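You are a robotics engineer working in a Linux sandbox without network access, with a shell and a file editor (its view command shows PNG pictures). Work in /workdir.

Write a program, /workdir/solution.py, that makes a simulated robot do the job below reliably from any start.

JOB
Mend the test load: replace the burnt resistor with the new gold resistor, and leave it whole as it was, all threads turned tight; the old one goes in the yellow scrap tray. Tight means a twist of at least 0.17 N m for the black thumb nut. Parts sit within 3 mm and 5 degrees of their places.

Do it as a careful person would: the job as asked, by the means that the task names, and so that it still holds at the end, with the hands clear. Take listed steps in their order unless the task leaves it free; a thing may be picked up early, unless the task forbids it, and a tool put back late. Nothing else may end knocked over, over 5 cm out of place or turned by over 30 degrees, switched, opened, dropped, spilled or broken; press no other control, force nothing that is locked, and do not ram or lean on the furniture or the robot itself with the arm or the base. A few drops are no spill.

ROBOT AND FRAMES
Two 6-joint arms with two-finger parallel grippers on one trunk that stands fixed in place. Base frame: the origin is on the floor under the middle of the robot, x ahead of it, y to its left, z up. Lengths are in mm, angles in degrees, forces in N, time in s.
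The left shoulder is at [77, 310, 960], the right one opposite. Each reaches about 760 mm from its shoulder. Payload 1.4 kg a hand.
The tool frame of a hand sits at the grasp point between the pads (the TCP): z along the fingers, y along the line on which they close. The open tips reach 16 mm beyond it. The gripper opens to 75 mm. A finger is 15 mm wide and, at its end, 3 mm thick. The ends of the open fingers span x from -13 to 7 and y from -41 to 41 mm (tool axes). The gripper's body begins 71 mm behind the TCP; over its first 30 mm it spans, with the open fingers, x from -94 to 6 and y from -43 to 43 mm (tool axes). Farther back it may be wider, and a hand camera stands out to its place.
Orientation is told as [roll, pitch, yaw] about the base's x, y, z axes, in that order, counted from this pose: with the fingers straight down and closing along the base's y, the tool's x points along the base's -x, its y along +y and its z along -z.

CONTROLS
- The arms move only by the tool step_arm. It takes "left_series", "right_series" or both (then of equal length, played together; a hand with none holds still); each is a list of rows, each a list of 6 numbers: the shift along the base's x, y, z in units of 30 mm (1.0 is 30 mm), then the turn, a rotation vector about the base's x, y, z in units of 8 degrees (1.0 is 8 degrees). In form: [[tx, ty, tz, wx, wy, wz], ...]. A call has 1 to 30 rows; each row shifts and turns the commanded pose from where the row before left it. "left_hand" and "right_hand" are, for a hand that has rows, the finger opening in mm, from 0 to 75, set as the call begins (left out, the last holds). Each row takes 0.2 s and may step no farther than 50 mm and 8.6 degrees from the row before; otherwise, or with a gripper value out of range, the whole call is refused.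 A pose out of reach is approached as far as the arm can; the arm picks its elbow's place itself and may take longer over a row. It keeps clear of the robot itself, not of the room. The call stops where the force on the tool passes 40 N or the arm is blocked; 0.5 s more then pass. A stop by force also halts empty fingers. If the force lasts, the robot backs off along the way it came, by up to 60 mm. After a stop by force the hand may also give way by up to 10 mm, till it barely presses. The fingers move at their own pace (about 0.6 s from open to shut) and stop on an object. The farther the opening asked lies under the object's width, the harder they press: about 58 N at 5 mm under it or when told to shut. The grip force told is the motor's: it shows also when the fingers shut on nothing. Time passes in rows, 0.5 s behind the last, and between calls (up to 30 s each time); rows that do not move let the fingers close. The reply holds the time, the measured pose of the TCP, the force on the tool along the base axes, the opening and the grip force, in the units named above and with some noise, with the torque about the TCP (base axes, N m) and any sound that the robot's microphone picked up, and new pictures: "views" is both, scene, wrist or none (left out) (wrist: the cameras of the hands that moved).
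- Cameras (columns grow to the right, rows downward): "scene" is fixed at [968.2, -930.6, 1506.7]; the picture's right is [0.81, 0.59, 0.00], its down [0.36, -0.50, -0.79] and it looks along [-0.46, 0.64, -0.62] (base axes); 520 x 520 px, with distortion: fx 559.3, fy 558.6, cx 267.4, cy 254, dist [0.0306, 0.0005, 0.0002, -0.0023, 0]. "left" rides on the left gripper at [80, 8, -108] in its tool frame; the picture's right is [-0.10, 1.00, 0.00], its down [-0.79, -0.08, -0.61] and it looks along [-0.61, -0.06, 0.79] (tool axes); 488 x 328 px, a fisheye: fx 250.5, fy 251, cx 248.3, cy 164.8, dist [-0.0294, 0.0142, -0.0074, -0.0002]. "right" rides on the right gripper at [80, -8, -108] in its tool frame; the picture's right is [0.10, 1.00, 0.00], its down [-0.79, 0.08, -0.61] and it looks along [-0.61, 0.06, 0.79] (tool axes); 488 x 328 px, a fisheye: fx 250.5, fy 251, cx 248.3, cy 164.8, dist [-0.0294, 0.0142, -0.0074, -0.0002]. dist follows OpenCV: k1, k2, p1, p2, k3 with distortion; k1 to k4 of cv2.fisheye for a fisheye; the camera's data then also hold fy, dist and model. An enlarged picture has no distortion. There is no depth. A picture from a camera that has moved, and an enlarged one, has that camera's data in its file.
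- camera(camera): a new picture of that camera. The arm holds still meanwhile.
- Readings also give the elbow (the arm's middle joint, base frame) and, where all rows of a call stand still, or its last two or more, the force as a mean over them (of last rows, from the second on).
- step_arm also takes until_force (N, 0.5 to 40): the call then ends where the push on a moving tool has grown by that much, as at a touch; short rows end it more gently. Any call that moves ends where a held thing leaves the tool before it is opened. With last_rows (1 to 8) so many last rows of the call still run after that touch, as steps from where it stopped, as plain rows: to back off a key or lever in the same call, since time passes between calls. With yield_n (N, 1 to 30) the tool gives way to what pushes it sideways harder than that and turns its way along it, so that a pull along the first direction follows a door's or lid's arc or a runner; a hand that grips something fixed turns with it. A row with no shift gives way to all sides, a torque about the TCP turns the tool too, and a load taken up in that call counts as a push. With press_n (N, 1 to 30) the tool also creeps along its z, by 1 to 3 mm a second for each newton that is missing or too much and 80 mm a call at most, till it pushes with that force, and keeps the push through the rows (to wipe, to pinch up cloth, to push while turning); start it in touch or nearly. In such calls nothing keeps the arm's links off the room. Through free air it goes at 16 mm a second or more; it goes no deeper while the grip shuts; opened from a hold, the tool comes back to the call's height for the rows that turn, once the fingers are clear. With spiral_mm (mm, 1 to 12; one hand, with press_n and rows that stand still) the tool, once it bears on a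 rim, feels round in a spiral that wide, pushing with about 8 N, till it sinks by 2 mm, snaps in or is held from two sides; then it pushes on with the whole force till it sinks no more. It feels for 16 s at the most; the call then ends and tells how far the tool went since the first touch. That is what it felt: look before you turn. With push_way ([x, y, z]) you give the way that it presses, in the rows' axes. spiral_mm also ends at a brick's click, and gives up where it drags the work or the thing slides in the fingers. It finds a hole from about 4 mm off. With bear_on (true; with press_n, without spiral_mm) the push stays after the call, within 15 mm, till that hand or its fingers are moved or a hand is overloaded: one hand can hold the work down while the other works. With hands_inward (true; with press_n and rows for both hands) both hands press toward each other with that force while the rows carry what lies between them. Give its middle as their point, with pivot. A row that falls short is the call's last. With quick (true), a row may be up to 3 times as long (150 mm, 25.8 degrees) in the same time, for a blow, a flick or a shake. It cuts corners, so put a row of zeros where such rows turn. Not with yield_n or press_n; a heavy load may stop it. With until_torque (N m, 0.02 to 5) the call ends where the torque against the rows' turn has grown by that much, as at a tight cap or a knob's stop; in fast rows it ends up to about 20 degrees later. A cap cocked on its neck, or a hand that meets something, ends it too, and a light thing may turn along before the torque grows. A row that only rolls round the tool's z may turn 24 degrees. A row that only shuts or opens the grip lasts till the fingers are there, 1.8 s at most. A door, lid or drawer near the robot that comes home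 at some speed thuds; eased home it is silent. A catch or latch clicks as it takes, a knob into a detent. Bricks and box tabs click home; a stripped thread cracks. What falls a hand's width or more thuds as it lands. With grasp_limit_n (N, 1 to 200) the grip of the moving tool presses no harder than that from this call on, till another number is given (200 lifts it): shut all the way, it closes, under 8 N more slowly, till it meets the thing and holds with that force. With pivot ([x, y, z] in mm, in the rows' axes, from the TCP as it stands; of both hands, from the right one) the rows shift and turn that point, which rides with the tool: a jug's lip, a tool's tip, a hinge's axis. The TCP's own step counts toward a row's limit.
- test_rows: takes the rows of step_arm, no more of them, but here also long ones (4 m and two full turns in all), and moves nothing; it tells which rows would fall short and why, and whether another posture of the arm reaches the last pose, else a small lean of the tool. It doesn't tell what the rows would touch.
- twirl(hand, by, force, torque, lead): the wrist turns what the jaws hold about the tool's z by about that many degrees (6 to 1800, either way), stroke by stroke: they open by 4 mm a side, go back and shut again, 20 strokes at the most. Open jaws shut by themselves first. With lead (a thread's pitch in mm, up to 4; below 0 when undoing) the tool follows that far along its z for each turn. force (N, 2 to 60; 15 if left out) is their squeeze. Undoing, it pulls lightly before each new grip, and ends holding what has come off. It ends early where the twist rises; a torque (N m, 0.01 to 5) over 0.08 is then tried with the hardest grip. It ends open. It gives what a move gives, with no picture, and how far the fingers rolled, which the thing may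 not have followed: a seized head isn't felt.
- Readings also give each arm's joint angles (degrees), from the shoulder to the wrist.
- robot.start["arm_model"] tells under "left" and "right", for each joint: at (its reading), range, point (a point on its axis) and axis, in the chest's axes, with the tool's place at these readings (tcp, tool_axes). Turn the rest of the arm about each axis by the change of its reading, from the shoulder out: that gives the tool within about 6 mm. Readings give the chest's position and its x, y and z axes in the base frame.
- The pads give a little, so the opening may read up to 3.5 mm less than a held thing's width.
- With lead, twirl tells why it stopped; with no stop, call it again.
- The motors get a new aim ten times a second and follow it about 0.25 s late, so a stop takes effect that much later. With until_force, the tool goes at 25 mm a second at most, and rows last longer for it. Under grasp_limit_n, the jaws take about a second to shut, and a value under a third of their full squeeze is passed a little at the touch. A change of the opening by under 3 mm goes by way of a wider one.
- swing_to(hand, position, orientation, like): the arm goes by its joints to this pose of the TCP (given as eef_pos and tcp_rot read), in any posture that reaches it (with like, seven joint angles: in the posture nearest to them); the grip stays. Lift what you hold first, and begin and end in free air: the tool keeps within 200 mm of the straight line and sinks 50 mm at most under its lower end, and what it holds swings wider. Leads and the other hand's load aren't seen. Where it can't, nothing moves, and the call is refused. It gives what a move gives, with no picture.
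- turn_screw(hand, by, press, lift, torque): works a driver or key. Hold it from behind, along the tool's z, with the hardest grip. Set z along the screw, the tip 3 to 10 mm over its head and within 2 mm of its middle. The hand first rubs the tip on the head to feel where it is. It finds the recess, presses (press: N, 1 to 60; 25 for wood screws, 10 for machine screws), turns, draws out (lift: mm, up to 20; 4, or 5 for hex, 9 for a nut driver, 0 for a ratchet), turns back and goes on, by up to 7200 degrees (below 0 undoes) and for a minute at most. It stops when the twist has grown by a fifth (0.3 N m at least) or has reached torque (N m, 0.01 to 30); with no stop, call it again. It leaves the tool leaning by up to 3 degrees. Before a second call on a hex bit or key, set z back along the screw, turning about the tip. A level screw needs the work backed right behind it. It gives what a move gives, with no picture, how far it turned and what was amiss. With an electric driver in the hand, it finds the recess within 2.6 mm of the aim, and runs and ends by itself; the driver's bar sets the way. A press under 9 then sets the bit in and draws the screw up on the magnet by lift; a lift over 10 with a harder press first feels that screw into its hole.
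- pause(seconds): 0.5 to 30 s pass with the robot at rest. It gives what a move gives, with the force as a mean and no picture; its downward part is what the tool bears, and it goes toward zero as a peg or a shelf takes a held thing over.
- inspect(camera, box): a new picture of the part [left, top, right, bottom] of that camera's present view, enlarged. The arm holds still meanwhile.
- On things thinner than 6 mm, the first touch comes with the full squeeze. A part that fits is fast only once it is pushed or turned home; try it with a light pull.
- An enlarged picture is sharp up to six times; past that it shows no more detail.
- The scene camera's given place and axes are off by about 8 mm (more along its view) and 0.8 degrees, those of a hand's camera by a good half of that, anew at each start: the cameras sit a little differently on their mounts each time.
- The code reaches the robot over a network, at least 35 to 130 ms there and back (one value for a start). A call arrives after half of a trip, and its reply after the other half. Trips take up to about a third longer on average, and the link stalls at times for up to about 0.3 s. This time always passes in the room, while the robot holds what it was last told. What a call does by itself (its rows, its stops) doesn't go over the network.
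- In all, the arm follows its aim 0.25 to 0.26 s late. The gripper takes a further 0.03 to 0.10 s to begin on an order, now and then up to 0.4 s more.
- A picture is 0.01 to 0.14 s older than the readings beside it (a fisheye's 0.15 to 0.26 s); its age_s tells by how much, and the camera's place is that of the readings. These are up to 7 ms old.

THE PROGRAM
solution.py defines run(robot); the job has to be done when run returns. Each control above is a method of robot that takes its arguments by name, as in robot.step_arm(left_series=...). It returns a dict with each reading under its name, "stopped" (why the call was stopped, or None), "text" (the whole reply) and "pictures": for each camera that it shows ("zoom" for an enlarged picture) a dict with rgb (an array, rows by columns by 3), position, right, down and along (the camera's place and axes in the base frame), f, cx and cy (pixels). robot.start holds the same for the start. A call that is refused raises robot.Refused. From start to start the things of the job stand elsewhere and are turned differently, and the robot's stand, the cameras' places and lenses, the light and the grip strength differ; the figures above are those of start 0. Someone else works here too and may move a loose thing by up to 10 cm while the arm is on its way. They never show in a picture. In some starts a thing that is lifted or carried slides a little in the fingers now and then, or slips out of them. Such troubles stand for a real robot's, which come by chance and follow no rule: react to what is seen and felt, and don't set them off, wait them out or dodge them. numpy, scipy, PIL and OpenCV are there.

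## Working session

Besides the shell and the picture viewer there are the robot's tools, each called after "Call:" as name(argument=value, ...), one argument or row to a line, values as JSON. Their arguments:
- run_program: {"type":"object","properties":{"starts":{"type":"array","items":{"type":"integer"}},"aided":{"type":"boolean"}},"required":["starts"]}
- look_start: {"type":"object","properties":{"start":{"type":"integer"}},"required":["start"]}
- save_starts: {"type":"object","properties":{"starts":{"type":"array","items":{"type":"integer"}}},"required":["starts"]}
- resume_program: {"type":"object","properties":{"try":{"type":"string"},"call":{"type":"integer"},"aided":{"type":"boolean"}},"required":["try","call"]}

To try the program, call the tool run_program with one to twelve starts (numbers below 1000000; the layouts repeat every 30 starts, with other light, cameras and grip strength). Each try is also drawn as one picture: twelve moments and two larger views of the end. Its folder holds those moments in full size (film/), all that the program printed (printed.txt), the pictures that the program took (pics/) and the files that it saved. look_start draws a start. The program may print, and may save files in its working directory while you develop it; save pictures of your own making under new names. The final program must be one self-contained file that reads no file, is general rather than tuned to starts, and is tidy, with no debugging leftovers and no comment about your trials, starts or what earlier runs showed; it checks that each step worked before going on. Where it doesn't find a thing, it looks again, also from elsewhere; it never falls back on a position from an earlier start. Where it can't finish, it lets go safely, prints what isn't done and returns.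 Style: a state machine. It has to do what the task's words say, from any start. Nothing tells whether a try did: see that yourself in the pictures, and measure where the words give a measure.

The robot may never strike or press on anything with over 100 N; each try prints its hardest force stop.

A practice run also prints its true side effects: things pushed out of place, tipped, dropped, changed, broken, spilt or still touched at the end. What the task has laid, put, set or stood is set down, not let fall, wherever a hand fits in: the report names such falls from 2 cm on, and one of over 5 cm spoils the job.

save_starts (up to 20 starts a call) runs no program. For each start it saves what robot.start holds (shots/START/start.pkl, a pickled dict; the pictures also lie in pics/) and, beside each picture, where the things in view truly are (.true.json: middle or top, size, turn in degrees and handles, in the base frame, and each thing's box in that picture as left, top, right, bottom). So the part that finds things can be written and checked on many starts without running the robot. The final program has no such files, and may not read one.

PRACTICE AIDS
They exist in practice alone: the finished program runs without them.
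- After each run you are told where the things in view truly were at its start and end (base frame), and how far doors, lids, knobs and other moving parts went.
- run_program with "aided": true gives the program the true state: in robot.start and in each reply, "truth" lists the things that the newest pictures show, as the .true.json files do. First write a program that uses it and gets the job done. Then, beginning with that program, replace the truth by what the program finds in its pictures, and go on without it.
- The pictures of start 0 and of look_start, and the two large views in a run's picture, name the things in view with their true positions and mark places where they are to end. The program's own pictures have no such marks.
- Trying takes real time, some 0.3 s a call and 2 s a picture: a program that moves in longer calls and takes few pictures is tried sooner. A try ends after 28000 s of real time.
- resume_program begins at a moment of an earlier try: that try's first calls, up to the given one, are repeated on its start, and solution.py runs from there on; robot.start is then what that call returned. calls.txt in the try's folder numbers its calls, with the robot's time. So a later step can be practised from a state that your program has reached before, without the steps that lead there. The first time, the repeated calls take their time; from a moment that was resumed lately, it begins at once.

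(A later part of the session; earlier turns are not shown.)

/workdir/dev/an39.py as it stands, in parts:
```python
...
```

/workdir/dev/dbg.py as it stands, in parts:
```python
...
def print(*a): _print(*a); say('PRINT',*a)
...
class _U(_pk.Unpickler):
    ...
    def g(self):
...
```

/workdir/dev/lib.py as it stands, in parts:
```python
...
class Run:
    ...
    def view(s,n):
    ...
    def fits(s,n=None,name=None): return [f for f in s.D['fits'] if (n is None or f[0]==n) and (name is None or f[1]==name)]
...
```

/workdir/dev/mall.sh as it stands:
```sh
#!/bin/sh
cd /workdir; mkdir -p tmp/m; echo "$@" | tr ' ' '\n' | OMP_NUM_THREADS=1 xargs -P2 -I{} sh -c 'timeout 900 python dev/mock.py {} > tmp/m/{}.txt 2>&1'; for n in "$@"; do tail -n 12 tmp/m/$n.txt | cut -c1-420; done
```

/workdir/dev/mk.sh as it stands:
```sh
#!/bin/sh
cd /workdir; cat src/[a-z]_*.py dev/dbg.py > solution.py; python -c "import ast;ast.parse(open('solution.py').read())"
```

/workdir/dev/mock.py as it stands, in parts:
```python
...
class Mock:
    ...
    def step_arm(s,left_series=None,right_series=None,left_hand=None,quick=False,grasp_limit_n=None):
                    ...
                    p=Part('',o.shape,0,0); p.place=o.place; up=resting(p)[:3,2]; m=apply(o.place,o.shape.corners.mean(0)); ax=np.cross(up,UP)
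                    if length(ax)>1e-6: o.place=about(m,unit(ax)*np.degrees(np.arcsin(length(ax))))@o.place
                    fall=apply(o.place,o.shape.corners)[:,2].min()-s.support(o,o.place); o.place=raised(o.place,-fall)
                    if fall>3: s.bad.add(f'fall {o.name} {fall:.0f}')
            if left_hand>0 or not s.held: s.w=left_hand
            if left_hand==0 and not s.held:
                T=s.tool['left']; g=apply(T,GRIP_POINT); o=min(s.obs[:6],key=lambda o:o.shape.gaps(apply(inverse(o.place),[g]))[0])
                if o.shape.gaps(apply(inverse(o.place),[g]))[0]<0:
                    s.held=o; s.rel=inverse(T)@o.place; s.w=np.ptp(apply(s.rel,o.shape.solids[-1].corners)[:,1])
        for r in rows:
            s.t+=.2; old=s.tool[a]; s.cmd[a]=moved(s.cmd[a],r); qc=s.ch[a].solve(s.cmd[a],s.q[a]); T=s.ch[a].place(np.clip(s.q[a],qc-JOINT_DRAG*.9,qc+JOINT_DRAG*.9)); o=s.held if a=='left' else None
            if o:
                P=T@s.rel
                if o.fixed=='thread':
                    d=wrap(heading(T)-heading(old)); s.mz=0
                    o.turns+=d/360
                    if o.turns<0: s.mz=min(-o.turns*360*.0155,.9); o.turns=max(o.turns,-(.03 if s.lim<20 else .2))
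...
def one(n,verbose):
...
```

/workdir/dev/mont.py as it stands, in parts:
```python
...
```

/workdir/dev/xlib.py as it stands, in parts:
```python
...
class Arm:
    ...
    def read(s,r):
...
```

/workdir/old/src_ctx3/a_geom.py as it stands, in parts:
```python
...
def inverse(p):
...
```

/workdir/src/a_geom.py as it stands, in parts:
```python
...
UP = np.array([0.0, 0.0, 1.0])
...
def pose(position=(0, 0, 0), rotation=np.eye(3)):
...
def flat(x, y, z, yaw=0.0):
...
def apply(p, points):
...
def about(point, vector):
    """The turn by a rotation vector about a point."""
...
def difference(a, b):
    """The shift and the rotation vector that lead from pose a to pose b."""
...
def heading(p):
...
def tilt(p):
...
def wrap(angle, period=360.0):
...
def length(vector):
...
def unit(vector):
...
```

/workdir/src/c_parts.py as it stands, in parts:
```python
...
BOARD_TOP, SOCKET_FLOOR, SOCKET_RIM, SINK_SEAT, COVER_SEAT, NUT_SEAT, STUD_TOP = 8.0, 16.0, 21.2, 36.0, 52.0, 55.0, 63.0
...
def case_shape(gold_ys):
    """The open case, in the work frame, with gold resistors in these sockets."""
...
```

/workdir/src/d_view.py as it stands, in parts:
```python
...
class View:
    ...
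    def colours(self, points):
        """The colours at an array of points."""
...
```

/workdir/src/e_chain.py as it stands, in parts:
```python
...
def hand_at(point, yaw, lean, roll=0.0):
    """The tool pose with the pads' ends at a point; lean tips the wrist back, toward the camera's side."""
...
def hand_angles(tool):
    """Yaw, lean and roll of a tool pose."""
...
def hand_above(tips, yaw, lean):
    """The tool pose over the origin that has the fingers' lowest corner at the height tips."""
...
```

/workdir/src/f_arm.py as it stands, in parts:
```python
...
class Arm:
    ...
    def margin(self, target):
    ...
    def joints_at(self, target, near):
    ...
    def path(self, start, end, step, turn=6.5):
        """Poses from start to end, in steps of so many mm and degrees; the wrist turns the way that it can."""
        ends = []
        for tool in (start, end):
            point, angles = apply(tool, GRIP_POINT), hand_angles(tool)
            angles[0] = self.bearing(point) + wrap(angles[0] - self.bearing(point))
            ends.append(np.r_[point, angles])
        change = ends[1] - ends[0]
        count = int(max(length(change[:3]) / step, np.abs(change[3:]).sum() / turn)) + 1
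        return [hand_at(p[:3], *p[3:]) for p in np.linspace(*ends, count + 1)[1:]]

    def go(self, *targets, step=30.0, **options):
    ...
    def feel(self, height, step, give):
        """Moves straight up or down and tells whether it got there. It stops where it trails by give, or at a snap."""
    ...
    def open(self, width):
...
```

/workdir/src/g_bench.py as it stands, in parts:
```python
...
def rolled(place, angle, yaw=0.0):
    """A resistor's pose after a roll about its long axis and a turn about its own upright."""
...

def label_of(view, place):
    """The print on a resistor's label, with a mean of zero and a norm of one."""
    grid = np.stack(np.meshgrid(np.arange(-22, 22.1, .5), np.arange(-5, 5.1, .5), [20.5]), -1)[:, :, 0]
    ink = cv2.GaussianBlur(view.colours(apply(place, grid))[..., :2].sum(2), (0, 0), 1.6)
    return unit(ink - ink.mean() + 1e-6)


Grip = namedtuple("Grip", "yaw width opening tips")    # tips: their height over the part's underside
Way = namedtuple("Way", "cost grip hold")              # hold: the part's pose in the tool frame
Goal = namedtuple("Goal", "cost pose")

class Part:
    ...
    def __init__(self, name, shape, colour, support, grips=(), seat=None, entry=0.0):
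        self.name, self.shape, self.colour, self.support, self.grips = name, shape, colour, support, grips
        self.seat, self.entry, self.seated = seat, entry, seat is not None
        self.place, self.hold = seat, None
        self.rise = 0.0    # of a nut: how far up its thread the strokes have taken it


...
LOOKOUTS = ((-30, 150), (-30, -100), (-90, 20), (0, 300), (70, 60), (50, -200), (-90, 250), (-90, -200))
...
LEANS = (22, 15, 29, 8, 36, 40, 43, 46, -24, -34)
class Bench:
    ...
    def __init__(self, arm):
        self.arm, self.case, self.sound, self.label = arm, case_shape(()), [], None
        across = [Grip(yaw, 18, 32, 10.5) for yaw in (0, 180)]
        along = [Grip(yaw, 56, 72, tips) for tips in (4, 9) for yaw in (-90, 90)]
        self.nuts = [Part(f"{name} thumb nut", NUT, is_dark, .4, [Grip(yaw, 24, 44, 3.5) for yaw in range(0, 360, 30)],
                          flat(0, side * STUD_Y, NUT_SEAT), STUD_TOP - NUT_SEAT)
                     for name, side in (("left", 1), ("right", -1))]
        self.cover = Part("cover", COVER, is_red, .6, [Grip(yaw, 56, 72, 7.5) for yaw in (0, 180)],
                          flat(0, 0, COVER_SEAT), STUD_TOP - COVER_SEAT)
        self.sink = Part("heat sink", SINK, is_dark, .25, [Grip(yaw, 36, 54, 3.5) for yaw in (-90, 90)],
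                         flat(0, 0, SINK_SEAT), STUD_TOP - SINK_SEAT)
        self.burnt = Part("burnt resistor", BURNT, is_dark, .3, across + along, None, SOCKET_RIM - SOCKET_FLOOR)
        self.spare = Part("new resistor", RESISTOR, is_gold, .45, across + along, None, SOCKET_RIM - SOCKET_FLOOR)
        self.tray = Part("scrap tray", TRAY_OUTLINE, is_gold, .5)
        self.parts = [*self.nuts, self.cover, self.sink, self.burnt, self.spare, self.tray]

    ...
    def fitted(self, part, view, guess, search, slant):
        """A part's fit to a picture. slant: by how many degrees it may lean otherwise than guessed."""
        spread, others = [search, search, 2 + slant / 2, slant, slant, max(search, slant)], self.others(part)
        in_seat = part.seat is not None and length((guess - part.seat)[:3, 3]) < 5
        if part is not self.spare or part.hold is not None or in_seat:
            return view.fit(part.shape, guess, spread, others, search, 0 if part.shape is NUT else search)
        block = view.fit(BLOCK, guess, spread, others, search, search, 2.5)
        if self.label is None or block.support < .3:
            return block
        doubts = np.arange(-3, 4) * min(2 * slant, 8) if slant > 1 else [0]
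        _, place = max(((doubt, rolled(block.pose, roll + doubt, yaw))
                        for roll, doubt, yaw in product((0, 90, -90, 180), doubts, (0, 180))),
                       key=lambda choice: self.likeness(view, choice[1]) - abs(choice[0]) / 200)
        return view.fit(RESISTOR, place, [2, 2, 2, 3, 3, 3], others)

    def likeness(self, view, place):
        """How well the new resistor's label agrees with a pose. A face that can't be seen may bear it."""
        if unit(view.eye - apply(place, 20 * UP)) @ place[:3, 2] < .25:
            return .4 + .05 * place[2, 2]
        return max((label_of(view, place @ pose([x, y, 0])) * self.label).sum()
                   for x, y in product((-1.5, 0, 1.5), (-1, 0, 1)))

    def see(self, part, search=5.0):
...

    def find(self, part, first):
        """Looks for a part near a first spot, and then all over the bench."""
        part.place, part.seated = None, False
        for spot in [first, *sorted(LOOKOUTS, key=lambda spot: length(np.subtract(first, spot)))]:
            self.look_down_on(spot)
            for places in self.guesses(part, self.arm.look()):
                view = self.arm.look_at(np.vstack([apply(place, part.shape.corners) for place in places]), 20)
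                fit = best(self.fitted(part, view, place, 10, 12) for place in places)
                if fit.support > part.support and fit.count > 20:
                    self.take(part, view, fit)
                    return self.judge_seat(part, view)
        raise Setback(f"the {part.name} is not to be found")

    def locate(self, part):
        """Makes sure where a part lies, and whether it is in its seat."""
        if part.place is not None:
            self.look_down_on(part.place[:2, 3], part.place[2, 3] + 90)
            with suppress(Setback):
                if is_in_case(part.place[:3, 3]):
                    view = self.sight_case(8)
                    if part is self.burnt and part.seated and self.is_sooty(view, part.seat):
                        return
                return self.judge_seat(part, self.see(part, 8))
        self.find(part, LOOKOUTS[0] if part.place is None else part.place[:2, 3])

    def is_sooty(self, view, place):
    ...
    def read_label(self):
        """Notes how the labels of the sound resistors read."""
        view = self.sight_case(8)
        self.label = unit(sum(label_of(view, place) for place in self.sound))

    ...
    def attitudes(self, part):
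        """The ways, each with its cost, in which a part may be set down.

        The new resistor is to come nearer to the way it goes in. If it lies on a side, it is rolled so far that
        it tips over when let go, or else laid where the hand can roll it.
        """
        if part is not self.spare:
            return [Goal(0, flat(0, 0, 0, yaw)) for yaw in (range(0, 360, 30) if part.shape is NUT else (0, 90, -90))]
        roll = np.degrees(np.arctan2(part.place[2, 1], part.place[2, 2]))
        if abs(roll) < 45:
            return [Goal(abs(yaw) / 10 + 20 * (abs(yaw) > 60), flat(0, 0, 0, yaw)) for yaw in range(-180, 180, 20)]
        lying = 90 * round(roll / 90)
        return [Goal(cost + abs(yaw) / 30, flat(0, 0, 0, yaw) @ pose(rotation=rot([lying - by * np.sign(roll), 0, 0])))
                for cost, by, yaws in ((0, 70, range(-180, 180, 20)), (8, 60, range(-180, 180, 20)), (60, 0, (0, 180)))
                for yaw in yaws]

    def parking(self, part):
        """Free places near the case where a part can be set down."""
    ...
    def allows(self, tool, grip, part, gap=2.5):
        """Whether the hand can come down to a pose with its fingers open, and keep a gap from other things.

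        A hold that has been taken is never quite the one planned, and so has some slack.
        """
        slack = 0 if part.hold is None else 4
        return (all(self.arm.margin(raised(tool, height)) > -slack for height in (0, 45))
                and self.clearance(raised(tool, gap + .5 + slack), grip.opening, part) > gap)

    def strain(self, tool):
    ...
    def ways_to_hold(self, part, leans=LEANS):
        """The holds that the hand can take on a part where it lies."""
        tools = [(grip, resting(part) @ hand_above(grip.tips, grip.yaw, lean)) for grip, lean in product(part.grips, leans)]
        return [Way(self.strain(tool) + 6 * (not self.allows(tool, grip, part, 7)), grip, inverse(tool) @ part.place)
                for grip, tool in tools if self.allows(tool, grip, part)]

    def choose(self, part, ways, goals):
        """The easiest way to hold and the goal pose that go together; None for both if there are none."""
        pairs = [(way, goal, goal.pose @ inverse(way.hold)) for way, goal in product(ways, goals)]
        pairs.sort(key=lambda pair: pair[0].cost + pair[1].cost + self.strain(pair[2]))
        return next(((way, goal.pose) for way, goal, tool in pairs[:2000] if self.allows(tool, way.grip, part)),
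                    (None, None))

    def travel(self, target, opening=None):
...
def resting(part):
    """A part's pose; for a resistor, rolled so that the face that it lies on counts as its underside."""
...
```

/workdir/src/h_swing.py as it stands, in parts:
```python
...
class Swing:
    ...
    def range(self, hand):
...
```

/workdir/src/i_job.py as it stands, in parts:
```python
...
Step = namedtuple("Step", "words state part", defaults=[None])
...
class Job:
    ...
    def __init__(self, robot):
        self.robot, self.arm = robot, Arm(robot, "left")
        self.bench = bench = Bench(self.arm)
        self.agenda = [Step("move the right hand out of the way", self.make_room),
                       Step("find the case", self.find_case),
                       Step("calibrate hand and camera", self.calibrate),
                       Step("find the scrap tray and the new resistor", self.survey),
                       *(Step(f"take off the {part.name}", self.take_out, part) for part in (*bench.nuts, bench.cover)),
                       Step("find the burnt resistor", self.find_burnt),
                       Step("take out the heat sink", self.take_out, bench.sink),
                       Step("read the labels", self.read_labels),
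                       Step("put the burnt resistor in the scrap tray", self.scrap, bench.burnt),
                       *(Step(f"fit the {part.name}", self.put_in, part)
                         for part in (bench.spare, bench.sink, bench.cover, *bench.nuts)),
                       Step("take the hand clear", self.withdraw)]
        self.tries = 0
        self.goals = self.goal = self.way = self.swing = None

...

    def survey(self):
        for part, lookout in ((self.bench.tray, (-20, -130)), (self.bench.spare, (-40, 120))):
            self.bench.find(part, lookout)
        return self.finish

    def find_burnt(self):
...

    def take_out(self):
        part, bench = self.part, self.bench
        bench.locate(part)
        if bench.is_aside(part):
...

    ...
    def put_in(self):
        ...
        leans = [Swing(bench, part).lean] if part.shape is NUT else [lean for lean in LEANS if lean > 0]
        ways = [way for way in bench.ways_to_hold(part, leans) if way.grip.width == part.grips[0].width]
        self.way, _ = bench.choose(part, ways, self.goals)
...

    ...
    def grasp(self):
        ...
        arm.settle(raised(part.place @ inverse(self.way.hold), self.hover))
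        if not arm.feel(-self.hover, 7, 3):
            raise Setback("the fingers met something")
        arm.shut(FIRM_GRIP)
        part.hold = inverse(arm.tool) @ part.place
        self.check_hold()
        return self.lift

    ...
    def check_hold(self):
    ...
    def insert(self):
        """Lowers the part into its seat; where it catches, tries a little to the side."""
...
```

View /workdir/tmp/a.jpg

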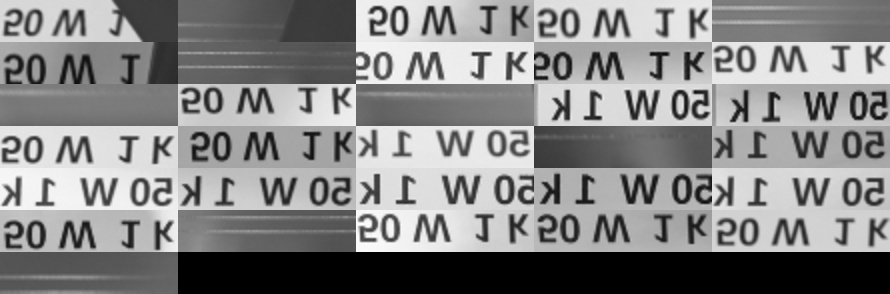

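```bash
cd /workdir && cat > dev/an41.py <<'E'
import sys; sys.path.insert(0,'/workdir/dev')
from lib import *
grid = np.stack(np.meshgrid(np.arange(-22, 22.1, .5), np.arange(-5, 5.1, .5), [20.5]), -1)[:, :, 0]
def new(view,place,s):
    I=view.colours(apply(place, grid))[..., :2].sum(2)+1
    return cv2.GaussianBlur(I,(0,0),1.6)/cv2.GaussianBlur(I,(0,0),s)-1
for d in sorted(glob.glob('/workdir/runs/014_start*')):
    R=Run(os.path.basename(d))
    ck=sorted(glob.glob(d+'/ckpt/*_scrap.pkl'))
    if not ck: continue
    n=int(os.path.basename(ck[0])[:4]); n=max(k for k in R.views if k<=n)
    v=R.view(n); f=R.fits(n)[-1]; v.camera=inverse(f[3])@f[6]
    fs=[f for f in R.fits(name='BLOCK') if f[4]>.45]
    for f in [g for g in fs if g[0]>200][:2]:
        w=R.view(f[0]); w.camera=f[6]; out=[]
        for fn in (label_of,lambda a,b:unit(new(a,b,6)),lambda a,b:unit(new(a,b,10))):
            L=unit(sum(fn(v,flat(0,y,16)) for y in(-42,42))); sc=[]
            for roll,yaw in product((0,90,-90),(0,180)):
                P=rolled(f[3],roll,yaw)
                if unit(w.eye-apply(P,20*UP))@P[:3,2]>.25:
                    sc.append(round(float(max((fn(w,P@pose([x,y,0]))*L).sum() for x,y in product((-1.5,0,1.5),(-1,0,1)))),2))
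            out.append(sorted(sc)[::-1])
        print(R.start,f[0],out,round(float(new(w,f[3],10).std()),3),[round(float(new(w,rolled(f[3],r),10).std()),3) for r in(90,-90) if unit(w.eye-apply(rolled(f[3],r),20*UP))@rolled(f[3],r)[:3,2]>.25])
E
python dev/an41.py
```

```text
0 341 [[0.76, 0.42], [0.85, 0.41], [0.87, 0.44]] 0.197 []
0 344 [[0.51, 0.35], [0.83, 0.42], [0.85, 0.42]] 0.208 []
1 314 [[0.64, 0.16, -0.03, -0.04], [0.76, 0.24, -0.05, -0.09], [0.73, 0.21, -0.07, -0.09]] 0.243 [0.043]
1 318 [[0.42, 0.17, 0.04, 0.04], [0.41, 0.18, 0.08, 0.06], [0.46, 0.18, 0.05, 0.05]] 0.207 [0.035]
10 284 [[0.86, 0.11], [0.93, 0.19], [0.9, 0.18]] 0.221 []
10 286 [[0.69, 0.41], [0.89, 0.44], [0.9, 0.47]] 0.228 []
13 318 [[0.93, 0.31, 0.13, -0.13], [0.98, 0.43, 0.0, -0.1], [0.98, 0.42, 0.04, -0.05]] 0.184 [0.05]
13 320 [[0.89, 0.45], [0.91, 0.48], [0.91, 0.5]] 0.202 []
22 284 [[0.68, 0.13], [0.67, 0.23], [0.71, 0.21]] 0.22 []
22 285 [[0.83, 0.09], [0.83, 0.17], [0.84, 0.16]] 0.227 []
24 331 [[0.91, 0.41], [0.9, 0.43], [0.91, 0.46]] 0.213 []
24 333 [[0.81, 0.45], [0.91, 0.44], [0.92, 0.47]] 0.216 []
25 336 [[0.92, 0.35], [0.91, 0.43], [0.92, 0.43]] 0.187 []
25 340 [[0.95, 0.38, 0.1, 0.09], [0.96, 0.43, 0.15, -0.11], [0.96, 0.45, 0.21, -0.12]] 0.171 [0.081]
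29 280 [[0.94, 0.33], [0.96, 0.4], [0.96, 0.4]] 0.199 []
29 284 [[0.87, 0.24, 0.13, -0.04], [0.95, 0.39, 0.12, 0.1], [0.95, 0.38, 0.08, 0.08]] 0.196 [0.053]
3 292 [[0.93, 0.16], [0.93, 0.25], [0.93, 0.22]] 0.231 []
3 296 [[0.94, 0.28, 0.19, 0.02], [0.99, 0.4, 0.14, 0.11], [0.99, 0.4, 0.11, 0.08]] 0.161 [0.053]
4 318 [[0.94, 0.37, 0.15, -0.1], [0.99, 0.43, 0.2, 0.16], [0.98, 0.43, 0.15, 0.09]] 0.207 [0.044]
4 321 [[0.95, 0.38, 0.15, -0.11], [0.98, 0.43, 0.17, 0.14], [0.97, 0.43, 0.11, 0.08]] 0.217 [0.056]
7 342 [[0.94, 0.36], [0.95, 0.39], [0.95, 0.39]] 0.206 []
7 344 [[0.89, 0.42], [0.87, 0.45], [0.89, 0.47]] 0.211 []
```

```bash
cd /workdir && python - <<'E'
import re
def sub(f,a,b):
    s=open(f).read(); assert s.count(a)==1,(f,a,s.count(a)); open(f,'w').write(s.replace(a,b))
G='src/g_bench.py'; J='src/i_job.py'; A='src/f_arm.py'
sub(G,'''def label_of(view, place):
    """The print on a resistor's label, with a mean of zero and a norm of one."""
    grid = np.stack(np.meshgrid(np.arange(-22, 22.1, .5), np.arange(-5, 5.1, .5), [20.5]), -1)[:, :, 0]
    ink = cv2.GaussianBlur(view.colours(apply(place, grid))[..., :2].sum(2), (0, 0), 1.6)
    return unit(ink - ink.mean() + 1e-6)
''','''def print_on(view, place):
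    """The print on a resistor's top: by what share each spot is lighter than those around it."""
    grid = np.stack(np.meshgrid(np.arange(-22, 22.1, .5), np.arange(-5, 5.1, .5), [20.5]), -1)[:, :, 0]
    shade = np.abs(view.colours(apply(place, grid))[..., :2].sum(2)) + 1
    return cv2.GaussianBlur(shade, (0, 0), 1.6) / cv2.GaussianBlur(shade, (0, 0), 10) - 1 + 1e-6
''')
sub(G,"case_shape(()), [], None","case_shape(()), [], 0.0")
sub(G,"if self.label is None or block.support < .3:","if block.support < .3:")
sub(G,'''        _, place = max(((doubt, rolled(block.pose, roll + doubt, yaw))
                        for roll, doubt, yaw in product((0, 90, -90, 180), doubts, (0, 180))),
                       key=lambda choice: self.likeness(view, choice[1]) - abs(choice[0]) / 200)
''','''        choices = [(abs(roll) / 5000 + abs(doubt) / 200, rolled(block.pose, roll + doubt, yaw))
                   for roll, doubt, yaw in product((0, 90, -90, 180), doubts, (0, 180))]
        _, place = max(choices, key=lambda choice: self.likeness(view, choice[1]) - choice[0])
''')
sub(G,'''        """How well the new resistor's label agrees with a pose. A face that can't be seen may bear it."""
''','''        """How much the top of this pose looks like a label, and like the known one. A hidden face may bear it."""
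''')
sub(G,'''        return max((label_of(view, place @ pose([x, y, 0])) * self.label).sum()
                   for x, y in product((-1.5, 0, 1.5), (-1, 0, 1)))
''','''        prints = [print_on(view, place @ pose([x, y, 0])) for x, y in product((0, -1.5, 1.5), (0, -1, 1))]
        return min(3.5 * prints[0].std(), .6) + max((unit(each) * self.label).sum() for each in prints) / 2
''')
sub(G,"unit(sum(label_of(view, place) for place in self.sound))","unit(sum(print_on(view, place) for place in self.sound))")
sub(G,'''        along = [Grip(yaw, 56, 72, tips) for tips in (4, 9) for yaw in (-90, 90)]
''','''        along = [Grip(yaw, 56, 72, tips) for tips in (4, 9) for yaw in (-90, 90)]
        askew = [Grip(yaw + skew, 18, 42, 10.5, skew) for yaw in (0, 180) for skew in (-20, 20)]
''')
sub(G,'RESISTOR, is_gold, .45, across + along, None, SOCKET_RIM - SOCKET_FLOOR)','RESISTOR, is_gold, .45, across + along + askew, None,\n                          SOCKET_RIM - SOCKET_FLOOR)')
sub(G,'''Grip = namedtuple("Grip", "yaw width opening tips")    # tips: their height over the part's underside
Way = namedtuple("Way", "cost grip hold")              # hold: the part's pose in the tool frame
''','''# tips: their height over the part's underside; skew: by how much the part turns as the fingers shut on it
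Grip = namedtuple("Grip", "yaw width opening tips skew", defaults=[0])
Way = namedtuple("Way", "cost grip hold")    # hold: the part's pose in the tool frame
''')
sub(G,'''        return [Way(self.strain(tool) + 6 * (not self.allows(tool, grip, part, 7)), grip, inverse(tool) @ part.place)
                for grip, tool in tools if self.allows(tool, grip, part)]
''','''        return [Way(self.strain(tool) + 6 * (not self.allows(tool, grip, part, 7)) + 2 * abs(grip.skew), grip,
                    inverse(tool) @ part.place) for grip, tool in tools if self.allows(tool, grip, part)]
''')
sub(G,'''    def find(self, part, first):
        """Looks for a part near a first spot, and then all over the bench."""
        part.place, part.seated = None, False
''','''    def find(self, part, first=LOOKOUTS[0]):
        """Looks for a part afresh: where it last was or else at a first spot, and then all over the bench."""
        first = first if part.place is None else part.place[:2, 3]
        part.place, part.seated = None, False
''')
sub(G,"        self.find(part, LOOKOUTS[0] if part.place is None else part.place[:2, 3])\n","        self.find(part)\n")
sub(J,'''                       Step("find the scrap tray and the new resistor", self.survey),
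''','''                       Step("find the scrap tray", self.find_tray),
                       Step("find the new resistor and lay it face up", self.lay_face_up, bench.spare),
''')
sub(J,'''    def survey(self):
        for part, lookout in ((self.bench.tray, (-20, -130)), (self.bench.spare, (-40, 120))):
            self.bench.find(part, lookout)
        return self.finish
''','''    def find_tray(self):
        self.bench.find(self.bench.tray, (-20, -130))
        return self.finish
''')
sub(J,'''    def take_out(self):
''','''    def lay_face_up(self):
        """Rolls the resistor over if it lies on a side. That takes room, and so comes before all other parts."""
        part, bench = self.part, self.bench
        bench.find(part)
        if tilt(part.place) < 45:
            return self.finish
        self.goals = bench.parking(part)
        return self.plan_hold

    def take_out(self):
''')
sub(J,"if way.grip.width == part.grips[0].width]","if way.grip.opening == part.grips[0].opening]")
sub(J,'''        part.hold = inverse(arm.tool) @ part.place
        self.check_hold()
''','''        part.hold = inverse(arm.tool) @ about(arm.point, self.way.grip.skew * UP) @ part.place
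        self.check_hold()
''')
sub(A,'''        """Poses from start to end, in steps of so many mm and degrees; the wrist turns the way that it can."""
''','''        """Poses from start to end, in steps of so many mm and degrees; the wrist turns the way that it can.

        They lie on a straight line, unless that leaves the arm's reach.
        """
''')
sub(A,'''        return [hand_at(p[:3], *p[3:]) for p in np.linspace(*ends, count + 1)[1:]]
''','''        straight = [hand_at(p[:3], *p[3:]) for p in np.linspace(*ends, count + 1)[1:]]
        if all(self.margin(tool) > -12 for tool in straight[1:-1:2]):
            return straight
        return [self.calibration.tool(joints)
                for joints in np.linspace(self.joints_at(start, None), self.joints_at(end, None), count + 1)[1:]]
''')
sub('dev/mock.py',"                    s.held=o; s.rel=","                    if o.name=='spare' and not o.fixed: o.place=about(g,wrap(hand_angles(T)[0]-heading(o.place),90)*UP*(tilt(o.place)>45 or abs(wrap(hand_angles(T)[0]-heading(o.place),90))>12))@o.place\n                    s.held=o; s.rel=")
E
grep -n "label_of" -r src dev/*.py | head; sh dev/mall.sh 8 16 18 1
```

```text
dev/an37.py:7:    B=Bench(None); B.sound=[flat(0,y,16) for y in(-42,42)]; B.label=unit(sum(label_of(v,p) for p in B.sound))
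dev/an41.py:16:        for fn in (label_of,lambda a,b:unit(new(a,b,6)),lambda a,b:unit(new(a,b,10))):
Could not find the new resistor and lay it face up: there is no way to take hold of the new resistor
Could not find the new resistor and lay it face up: there is no way to take hold of the new resistor
Could not find the new resistor and lay it face up: there is no way to take hold of the new resistor
Could not find the new resistor and lay it face up: there is no way to take hold of the new resistor
Could not find the new resistor and lay it face up: there is no way to take hold of the new resistor
Could not find the new resistor and lay it face up: there is no way to take hold of the new resistor
Not done: find the new resistor and lay it face up; take off the left thumb nut; take off the right thumb nut; take off the cover; find the burnt resistor; take out the heat sink; read the labels; put the burnt resistor in the scrap tray; fit the new resistor; fit the heat sink; fit the cover; fit the left thumb nut; fit the right thumb nut; take the hand clear
8 calls 53 pics 26 t 59 cpu 36 set() (np.float64(35.6), 'cover', 8) spare [-128.   -38.5    9. ] -93 nuts [0, 0]
    
The test load is mended.
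16 calls 709 pics 171 t 963 cpu 29 set() (np.float64(3.1), 'board', 471) spare [-0.1 -0.  16. ] 0 nuts [np.float64(-0.08), np.float64(-0.08)]
    left >[  0 132]-60/[10 22] right>[ 50 132]-30/[ 4 22] cover>[  0 340]0/[ 0 22] heat >[  0 188]90/[ 0 22] burnt>[   0 -175]-30/[-30  29] new r>[ 26 484]0/[ 6 44] new r>[0 0]0/[ 0 36] heat >[0 0]0/[-90  22] cover>[0 0]0/[ 0 22] left >[ 0 72]-75/[-15  22] swing160 right>[  0 -72]-60/[-30  22] swing120
Could not find the new resistor and lay it face up: there is no way to take hold of the new resistor
Could not find the new resistor and lay it face up: there is no way to take hold of the new resistor
Could not find the new resistor and lay it face up: there is no way to take hold of the new resistor
Could not find the new resistor and lay it face up: there is no way to take hold of the new resistor
Could not find the new resistor and lay it face up: there is no way to take hold of the new resistor
Could not find the new resistor and lay it face up: there is no way to take hold of the new resistor
Not done: find the new resistor and lay it face up; take off the left thumb nut; take off the right thumb nut; take off the cover; find the burnt resistor; take out the heat sink; read the labels; put the burnt resistor in the scrap tray; fit the new resistor; fit the heat sink; fit the cover; fit the left thumb nut; fit the right thumb nut; take the hand clear
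18 calls 54 pics 26 t 49 cpu 45 set() (np.float64(35.3), 'cover', 9) spare [ 10.9 250.8   9. ] -128 nuts [0, 0]
    
The test load is mended.
1 calls 701 pics 164 t 975 cpu 29 set() (np.float64(3.2), 'cover', 35) spare [ 0.1  0.1 16. ] 0 nuts [np.float64(-0.07), np.float64(-0.07)]
    left >[  0 132]-60/[-18  22] right>[-50 132]-30/[-30  36] cover>[  0 340]0/[ 0 22] heat >[  0 472]90/[ 0 22] burnt>[   0 -175]-60/[-60  40] new r>[-26 198]0/[-90  22] new r>[0 0]0/[ 0 22] heat >[0 0]0/[-90  22] cover>[0 0]0/[ 0 22] left >[ 0 72]-75/[-45  22] swing160 right>[  0 -72]-45/[-45  36] swing100
```

```bash
cd /workdir && cat >> dev/an39.py <<'E'
from collections import Counter
print(Counter((round(g.pose[2,3]),round(np.degrees(np.arctan2(g.pose[2,1],g.pose[2,2])))) for g in job.goals))
print(sorted({tuple(g.pose[:2,3].round().astype(int).tolist()) for g in job.goals})[:60])
E
python dev/an39.py 8 > tmp/8.txt & python dev/an39.py 18 > tmp/18.txt; wait; tail -n 16 tmp/8.txt; tail -n 16 tmp/18.txt
```

```text
8733 74.2 Grip(yaw=-90, width=56, opening=72, tips=4, skew=0) [-3. 22.  0.] -> [  0. 162.  17.] 68 [-90.  22.   0.]
8734 74.2 Grip(yaw=-90, width=56, opening=72, tips=9, skew=0) [-3. 22.  0.] -> [  0. 162.  17.] 68 [-90.  22.   0.]
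8739 74.3 Grip(yaw=-90, width=56, opening=72, tips=4, skew=0) [-3. 22.  0.] -> [ 26. 162.  17.] 68 [-90.  22.   0.]
8740 74.3 Grip(yaw=-90, width=56, opening=72, tips=9, skew=0) [-3. 22.  0.] -> [ 26. 162.  17.] 68 [-90.  22.   0.]
8746 74.3 Grip(yaw=-90, width=56, opening=72, tips=4, skew=0) [-3. 22.  0.] -> [-26. 162.  17.] 68 [-90.  22.   0.]
8747 74.3 Grip(yaw=-90, width=56, opening=72, tips=9, skew=0) [-3. 22.  0.] -> [-26. 162.  17.] 68 [-90.  22.   0.]
8786 74.5 Grip(yaw=-90, width=56, opening=72, tips=4, skew=0) [-3. 22.  0.] -> [ 52. 162.  17.] 69 [-90.  22.   0.]
8787 74.5 Grip(yaw=-90, width=56, opening=72, tips=9, skew=0) [-3. 22.  0.] -> [ 52. 162.  17.] 69 [-90.  22.   0.]
8792 74.6 Grip(yaw=-90, width=56, opening=72, tips=4, skew=0) [-3. 22.  0.] -> [-52. 162.  17.] 69 [-90.  22.   0.]
8793 74.6 Grip(yaw=-90, width=56, opening=72, tips=9, skew=0) [-3. 22.  0.] -> [-52. 162.  17.] 69 [-90.  22.   0.]
8829 75.0 Grip(yaw=180, width=18, opening=32, tips=10.5, skew=0) [-93.  22.   0.] -> [  0. 142.  17.] 73 [-0. 22.  0.]
8845 75.1 Grip(yaw=180, width=18, opening=32, tips=10.5, skew=0) [-93.  22.   0.] -> [ 26. 142.  17.] 73 [-0. 22.  0.]
8846 75.1 Grip(yaw=180, width=18, opening=32, tips=10.5, skew=0) [-93.  22.   0.] -> [-26. 142.  17.] 73 [-0. 22.  0.]
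14060 13
Counter({(11, 20): 90, (3, 20): 90, (12, 30): 90, (4, 30): 90, (17, 90): 10, (9, 90): 10})
[(-76, 156), (-76, 160), (-74, 158), (-72, 150), (-72, 160), (-66, 148), (-66, 156), (-64, 150), (-58, 172), (-56, 170), (-56, 174), (-52, 142), (-52, 150), (-52, 158), (-52, 160), (-52, 162), (-52, 164), (-52, 166), (-52, 168), (-52, 170), (-52, 172), (-52, 174), (-52, 176), (-52, 252), (-52, 260), (-52, 268), (-52, 270), (-52, 272), (-52, 276), (-52, 278), (-52, 280), (-52, 282), (-52, 284), (-52, 286), (-36, 156), (-36, 158), (-26, 142), (-26, 150), (-26, 158), (-26, 160), (-26, 162), (-26, 166), (-26, 168), (-26, 170), (-26, 172), (-26, 174), (-26, 176), (-26, 252), (-26, 260), (-26, 268), (-26, 270), (-26, 272), (-26, 276), (-26, 278), (-26, 280), (-26, 282), (-26, 284), (-26, 286), (0, 142), (0, 150)]
2878 50.5 Grip(yaw=-90, width=56, opening=72, tips=9, skew=0) [-38.  46.   0.] -> [-66. 148.  12.] 17 [-70. -14.   0.]
2894 50.5 Grip(yaw=-90, width=56, opening=72, tips=9, skew=0) [-38.  46.   0.] -> [ 18. 178.  11.] 10 [-110.  -24.   -0.]
3024 51.2 Grip(yaw=-90, width=56, opening=72, tips=9, skew=0) [-38.  46.   0.] -> [  0. 150.  12.] 16 [-90. -14.   0.]
3035 51.2 Grip(yaw=-90, width=56, opening=72, tips=9, skew=0) [-38.  46.   0.] -> [-26. 150.  12.] 16 [-90. -14.   0.]
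3083 51.5 Grip(yaw=-90, width=56, opening=72, tips=9, skew=0) [-38.  46.   0.] -> [-52. 150.  12.] 16 [-90. -14.   0.]
3250 53.2 Grip(yaw=-90, width=56, opening=72, tips=9, skew=0) [-38.  22.   0.] -> [  0. 158.  11.] 14 [ 90. -48.   0.]
3253 53.3 Grip(yaw=-90, width=56, opening=72, tips=9, skew=0) [-38.  29.   0.] -> [  0. 158.  11.] 14 [ 90. -41.   0.]
3256 53.3 Grip(yaw=-90, width=56, opening=72, tips=9, skew=0) [-38.  36.   0.] -> [  0. 158.  11.] 14 [ 90. -34.   0.]
3258 53.3 Grip(yaw=-90, width=56, opening=72, tips=9, skew=0) [-38.  40.   0.] -> [  0. 158.  11.] 14 [ 90. -30.   0.]
3259 53.3 Grip(yaw=-90, width=56, opening=72, tips=9, skew=0) [-38.  43.   0.] -> [  0. 158.  11.] 14 [ 90. -27.  -0.]
3260 53.3 Grip(yaw=-90, width=56, opening=72, tips=9, skew=0) [-38.  46.   0.] -> [  0. 158.  11.] 14 [ 90. -24.  -0.]
3275 53.4 Grip(yaw=-90, width=56, opening=72, tips=9, skew=0) [-38.  40.   0.] -> [ 26. 158.  11.] 14 [ 90. -30.   0.]
3277 53.4 Grip(yaw=-90, width=56, opening=72, tips=9, skew=0) [-38.  43.   0.] -> [ 26. 158.  11.] 14 [ 90. -27.  -0.]
12160 13
Counter({(11, -20): 90, (3, -20): 90, (12, -30): 90, (4, -30): 90, (17, -90): 10, (9, -90): 10})
[(-88, 304), (-86, 280), (-86, 304), (-84, 280), (-82, 296), (-80, 296), (-80, 302), (-80, 308), (-78, 282), (-78, 302), (-78, 306), (-76, 156), (-76, 160), (-76, 282), (-76, 294), (-76, 296), (-74, 158), (-74, 282), (-74, 286), (-74, 292), (-74, 294), (-74, 300), (-74, 302), (-74, 304), (-74, 306), (-72, 150), (-72, 160), (-72, 298), (-72, 300), (-72, 302), (-70, 282), (-70, 284), (-70, 298), (-70, 302), (-70, 306), (-68, 280), (-68, 286), (-68, 290), (-68, 292), (-66, 148), (-66, 156), (-66, 252), (-66, 260), (-66, 268), (-66, 270), (-66, 272), (-66, 280), (-66, 284), (-64, 150), (-64, 268), (-64, 270), (-64, 276),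 (-64, 304), (-62, 276), (-62, 280), (-62, 304), (-60, 276), (-60, 278), (-60, 280), (-60, 304)]
```

```bash
cd /workdir && python - <<'E'
def sub(f,a,b):
    s=open(f).read(); assert s.count(a)==1,(f,a,s.count(a)); open(f,'w').write(s.replace(a,b))
G='src/g_bench.py'; J='src/i_job.py'; A='src/f_arm.py'
sub(G,'''        it tips over when let go, or else laid where the hand can roll it.
''','''        it tips over when let go, or else laid with its label away from the case, where the hand can roll it.
''')
sub(G,'''        lying = 90 * round(roll / 90)
''','''        lying, outward, around = 90 * round(roll / 90), 180 * (roll > 0), range(-180, 180, 20)
''')
sub(G,'''                for cost, by, yaws in ((0, 70, range(-180, 180, 20)), (8, 60, range(-180, 180, 20)), (60, 0, (0, 180)))
                for yaw in yaws]
''','''                for cost, by, yaws in ((0, 70, around), (8, 60, around), (60, 0, [outward])) for yaw in yaws]
''')
sub(G,'''        slack = 0 if part.hold is None else 4
        return (all(''','''        slack, (_, lean, roll) = 0 if part.hold is None else 4, hand_angles(tool)
        return (min(LEANS) - 2 - 2 * slack < lean < max(LEANS) + 2 + 2 * slack and abs(roll) < 30
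                and all(''')
sub(G,'''        return next(((way, goal.pose) for way, goal, tool in pairs[:2000] if self.allows(tool, way.grip, part)),
                    (None, None))
''','''        return next(((way, goal.pose) for way, goal, tool in pairs if self.allows(tool, way.grip, part)), (None, None))
''')
E
sh dev/mall.sh 8 18
```

```text
The test load is mended.
8 calls 710 pics 167 t 999 cpu 32 set() (np.float64(2.8), 'board', 63) spare [-0.1 -0.  16. ] 0 nuts [np.float64(-0.08), np.float64(-0.08)]
    new r>[  0 142]180/[ 0 22] new r>[ 54 168]-60/[30 36] left >[  0 132]-90/[-13  22] right>[-50 132]-60/[-2 22] cover>[  0 340]0/[ 0 22] heat >[  0 472]90/[ 0 22] burnt>[   0 -175]-45/[-45  22] new r>[0 0]0/[ 0 22] heat >[0 0]0/[-90  22] cover>[0 0]0/[ 0 22] left >[ 0 72]-105/[-15  22] swing180 right>[  0 -72]-90/[-30  22] swing180
The test load is mended.
18 calls 746 pics 173 t 1012 cpu 31 {'fall spare 3'} (np.float64(-0.3), 'board', 30) spare [ 0.   0.  16.1] 0 nuts [np.float64(-0.08), np.float64(-0.07)]
    new r>[-72 150]40/[-50 -14] left >[  0 132]-60/[-6 22] right>[ 50 132]-30/[-11  29] cover>[  0 340]0/[ 0 22] heat >[-12 214]90/[ 0 22] burnt>[   0 -175]-45/[-45  36] new r>[-52 484]0/[90 22] new r>[0 0]0/[ 0 22] heat >[0 0]0/[-90  22] cover>[0 0]0/[ 0 22] left >[ 0 72]-75/[-15  22] swing140 right>[  0 -72]-60/[-30  29] swing100
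```

```bash
cd /workdir && python - <<'E'
def sub(f,a,b):
    s=open(f).read(); assert s.count(a)==1,(f,a,s.count(a)); open(f,'w').write(s.replace(a,b))
G='src/g_bench.py'; J='src/i_job.py'; A='src/f_arm.py'
sub(G,'''        self.place, self.hold = seat, None
''','''        self.place, self.hold, self.bad_holds = seat, None, []
''')
sub(G,'''        tools = [(grip, resting(part) @ hand_above(grip.tips, grip.yaw, lean)) for grip, lean in product(part.grips, leans)]
        return [Way(self.strain(tool) + 6 * (not self.allows(tool, grip, part, 7)) + 2 * abs(grip.skew), grip,
                    inverse(tool) @ part.place) for grip, tool in tools if self.allows(tool, grip, part)]
''','''        ways = []
        for grip, lean in product(part.grips, leans):
            tool = resting(part) @ hand_above(grip.tips, grip.yaw, lean)
            if self.allows(tool, grip, part):
                hold, cramped = inverse(tool) @ part.place, not self.allows(tool, grip, part, 7)
                failures = sum(length(difference(hold, bad)) < 2.5 for bad in part.bad_holds)
                ways.append(Way(self.strain(tool) + 6 * cramped + 2 * abs(grip.skew) + 8 * failures, grip, hold))
        return ways
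''')
sub(J,'''        if not arm.feel(-self.hover, 7, 3):
''','''        if not arm.feel(-self.hover, 7, 3):
            part.bad_holds.append(self.way.hold)
''')
E
sh dev/mall.sh 25 0; sh dev/mk.sh; cat dev/extra.py; ls tmp/ABORT
```

```text
The test load is mended.
25 calls 711 pics 164 t 974 cpu 30 set() (np.float64(3.2), 'cover', 32) spare [ 0.1  0.  16. ] 0 nuts [np.float64(-0.08), np.float64(-0.07)]
    left >[  0 132]-60/[-6 22] right>[-50 132]-30/[-11  29] cover>[  0 340]0/[ 0 22] heat >[  0 188]90/[ 0 22] burnt>[   0 -175]-45/[-45  36] new r>[-52 484]0/[90 22] new r>[0 0]0/[ 0 22] heat >[0 0]0/[-90  22] cover>[0 0]0/[ 0 22] left >[ 0 72]-75/[-15  22] swing140 right>[  0 -72]-60/[-30  29] swing100
The test load is mended.
0 calls 715 pics 164 t 970 cpu 27 set() (np.float64(3.2), 'cover', 33) spare [-0.   0.2 16. ] 0 nuts [np.float64(-0.08), np.float64(-0.08)]
    left >[  0 132]-60/[-20  22] right>[-50 132]-30/[-33  29] cover>[ -4 340]0/[ 0 22] heat >[  0 472]90/[ 0 22] burnt>[   0 -175]-45/[-45  40] new r>[0 0]0/[ 0 29] heat >[0 0]0/[-90  22] cover>[0 0]0/[ 0 22] left >[ 0 72]-60/[-30  22] swing140 right>[  0 -72]-45/[-45  29] swing80
ls: cannot access 'tmp/ABORT': No such file or directory
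```

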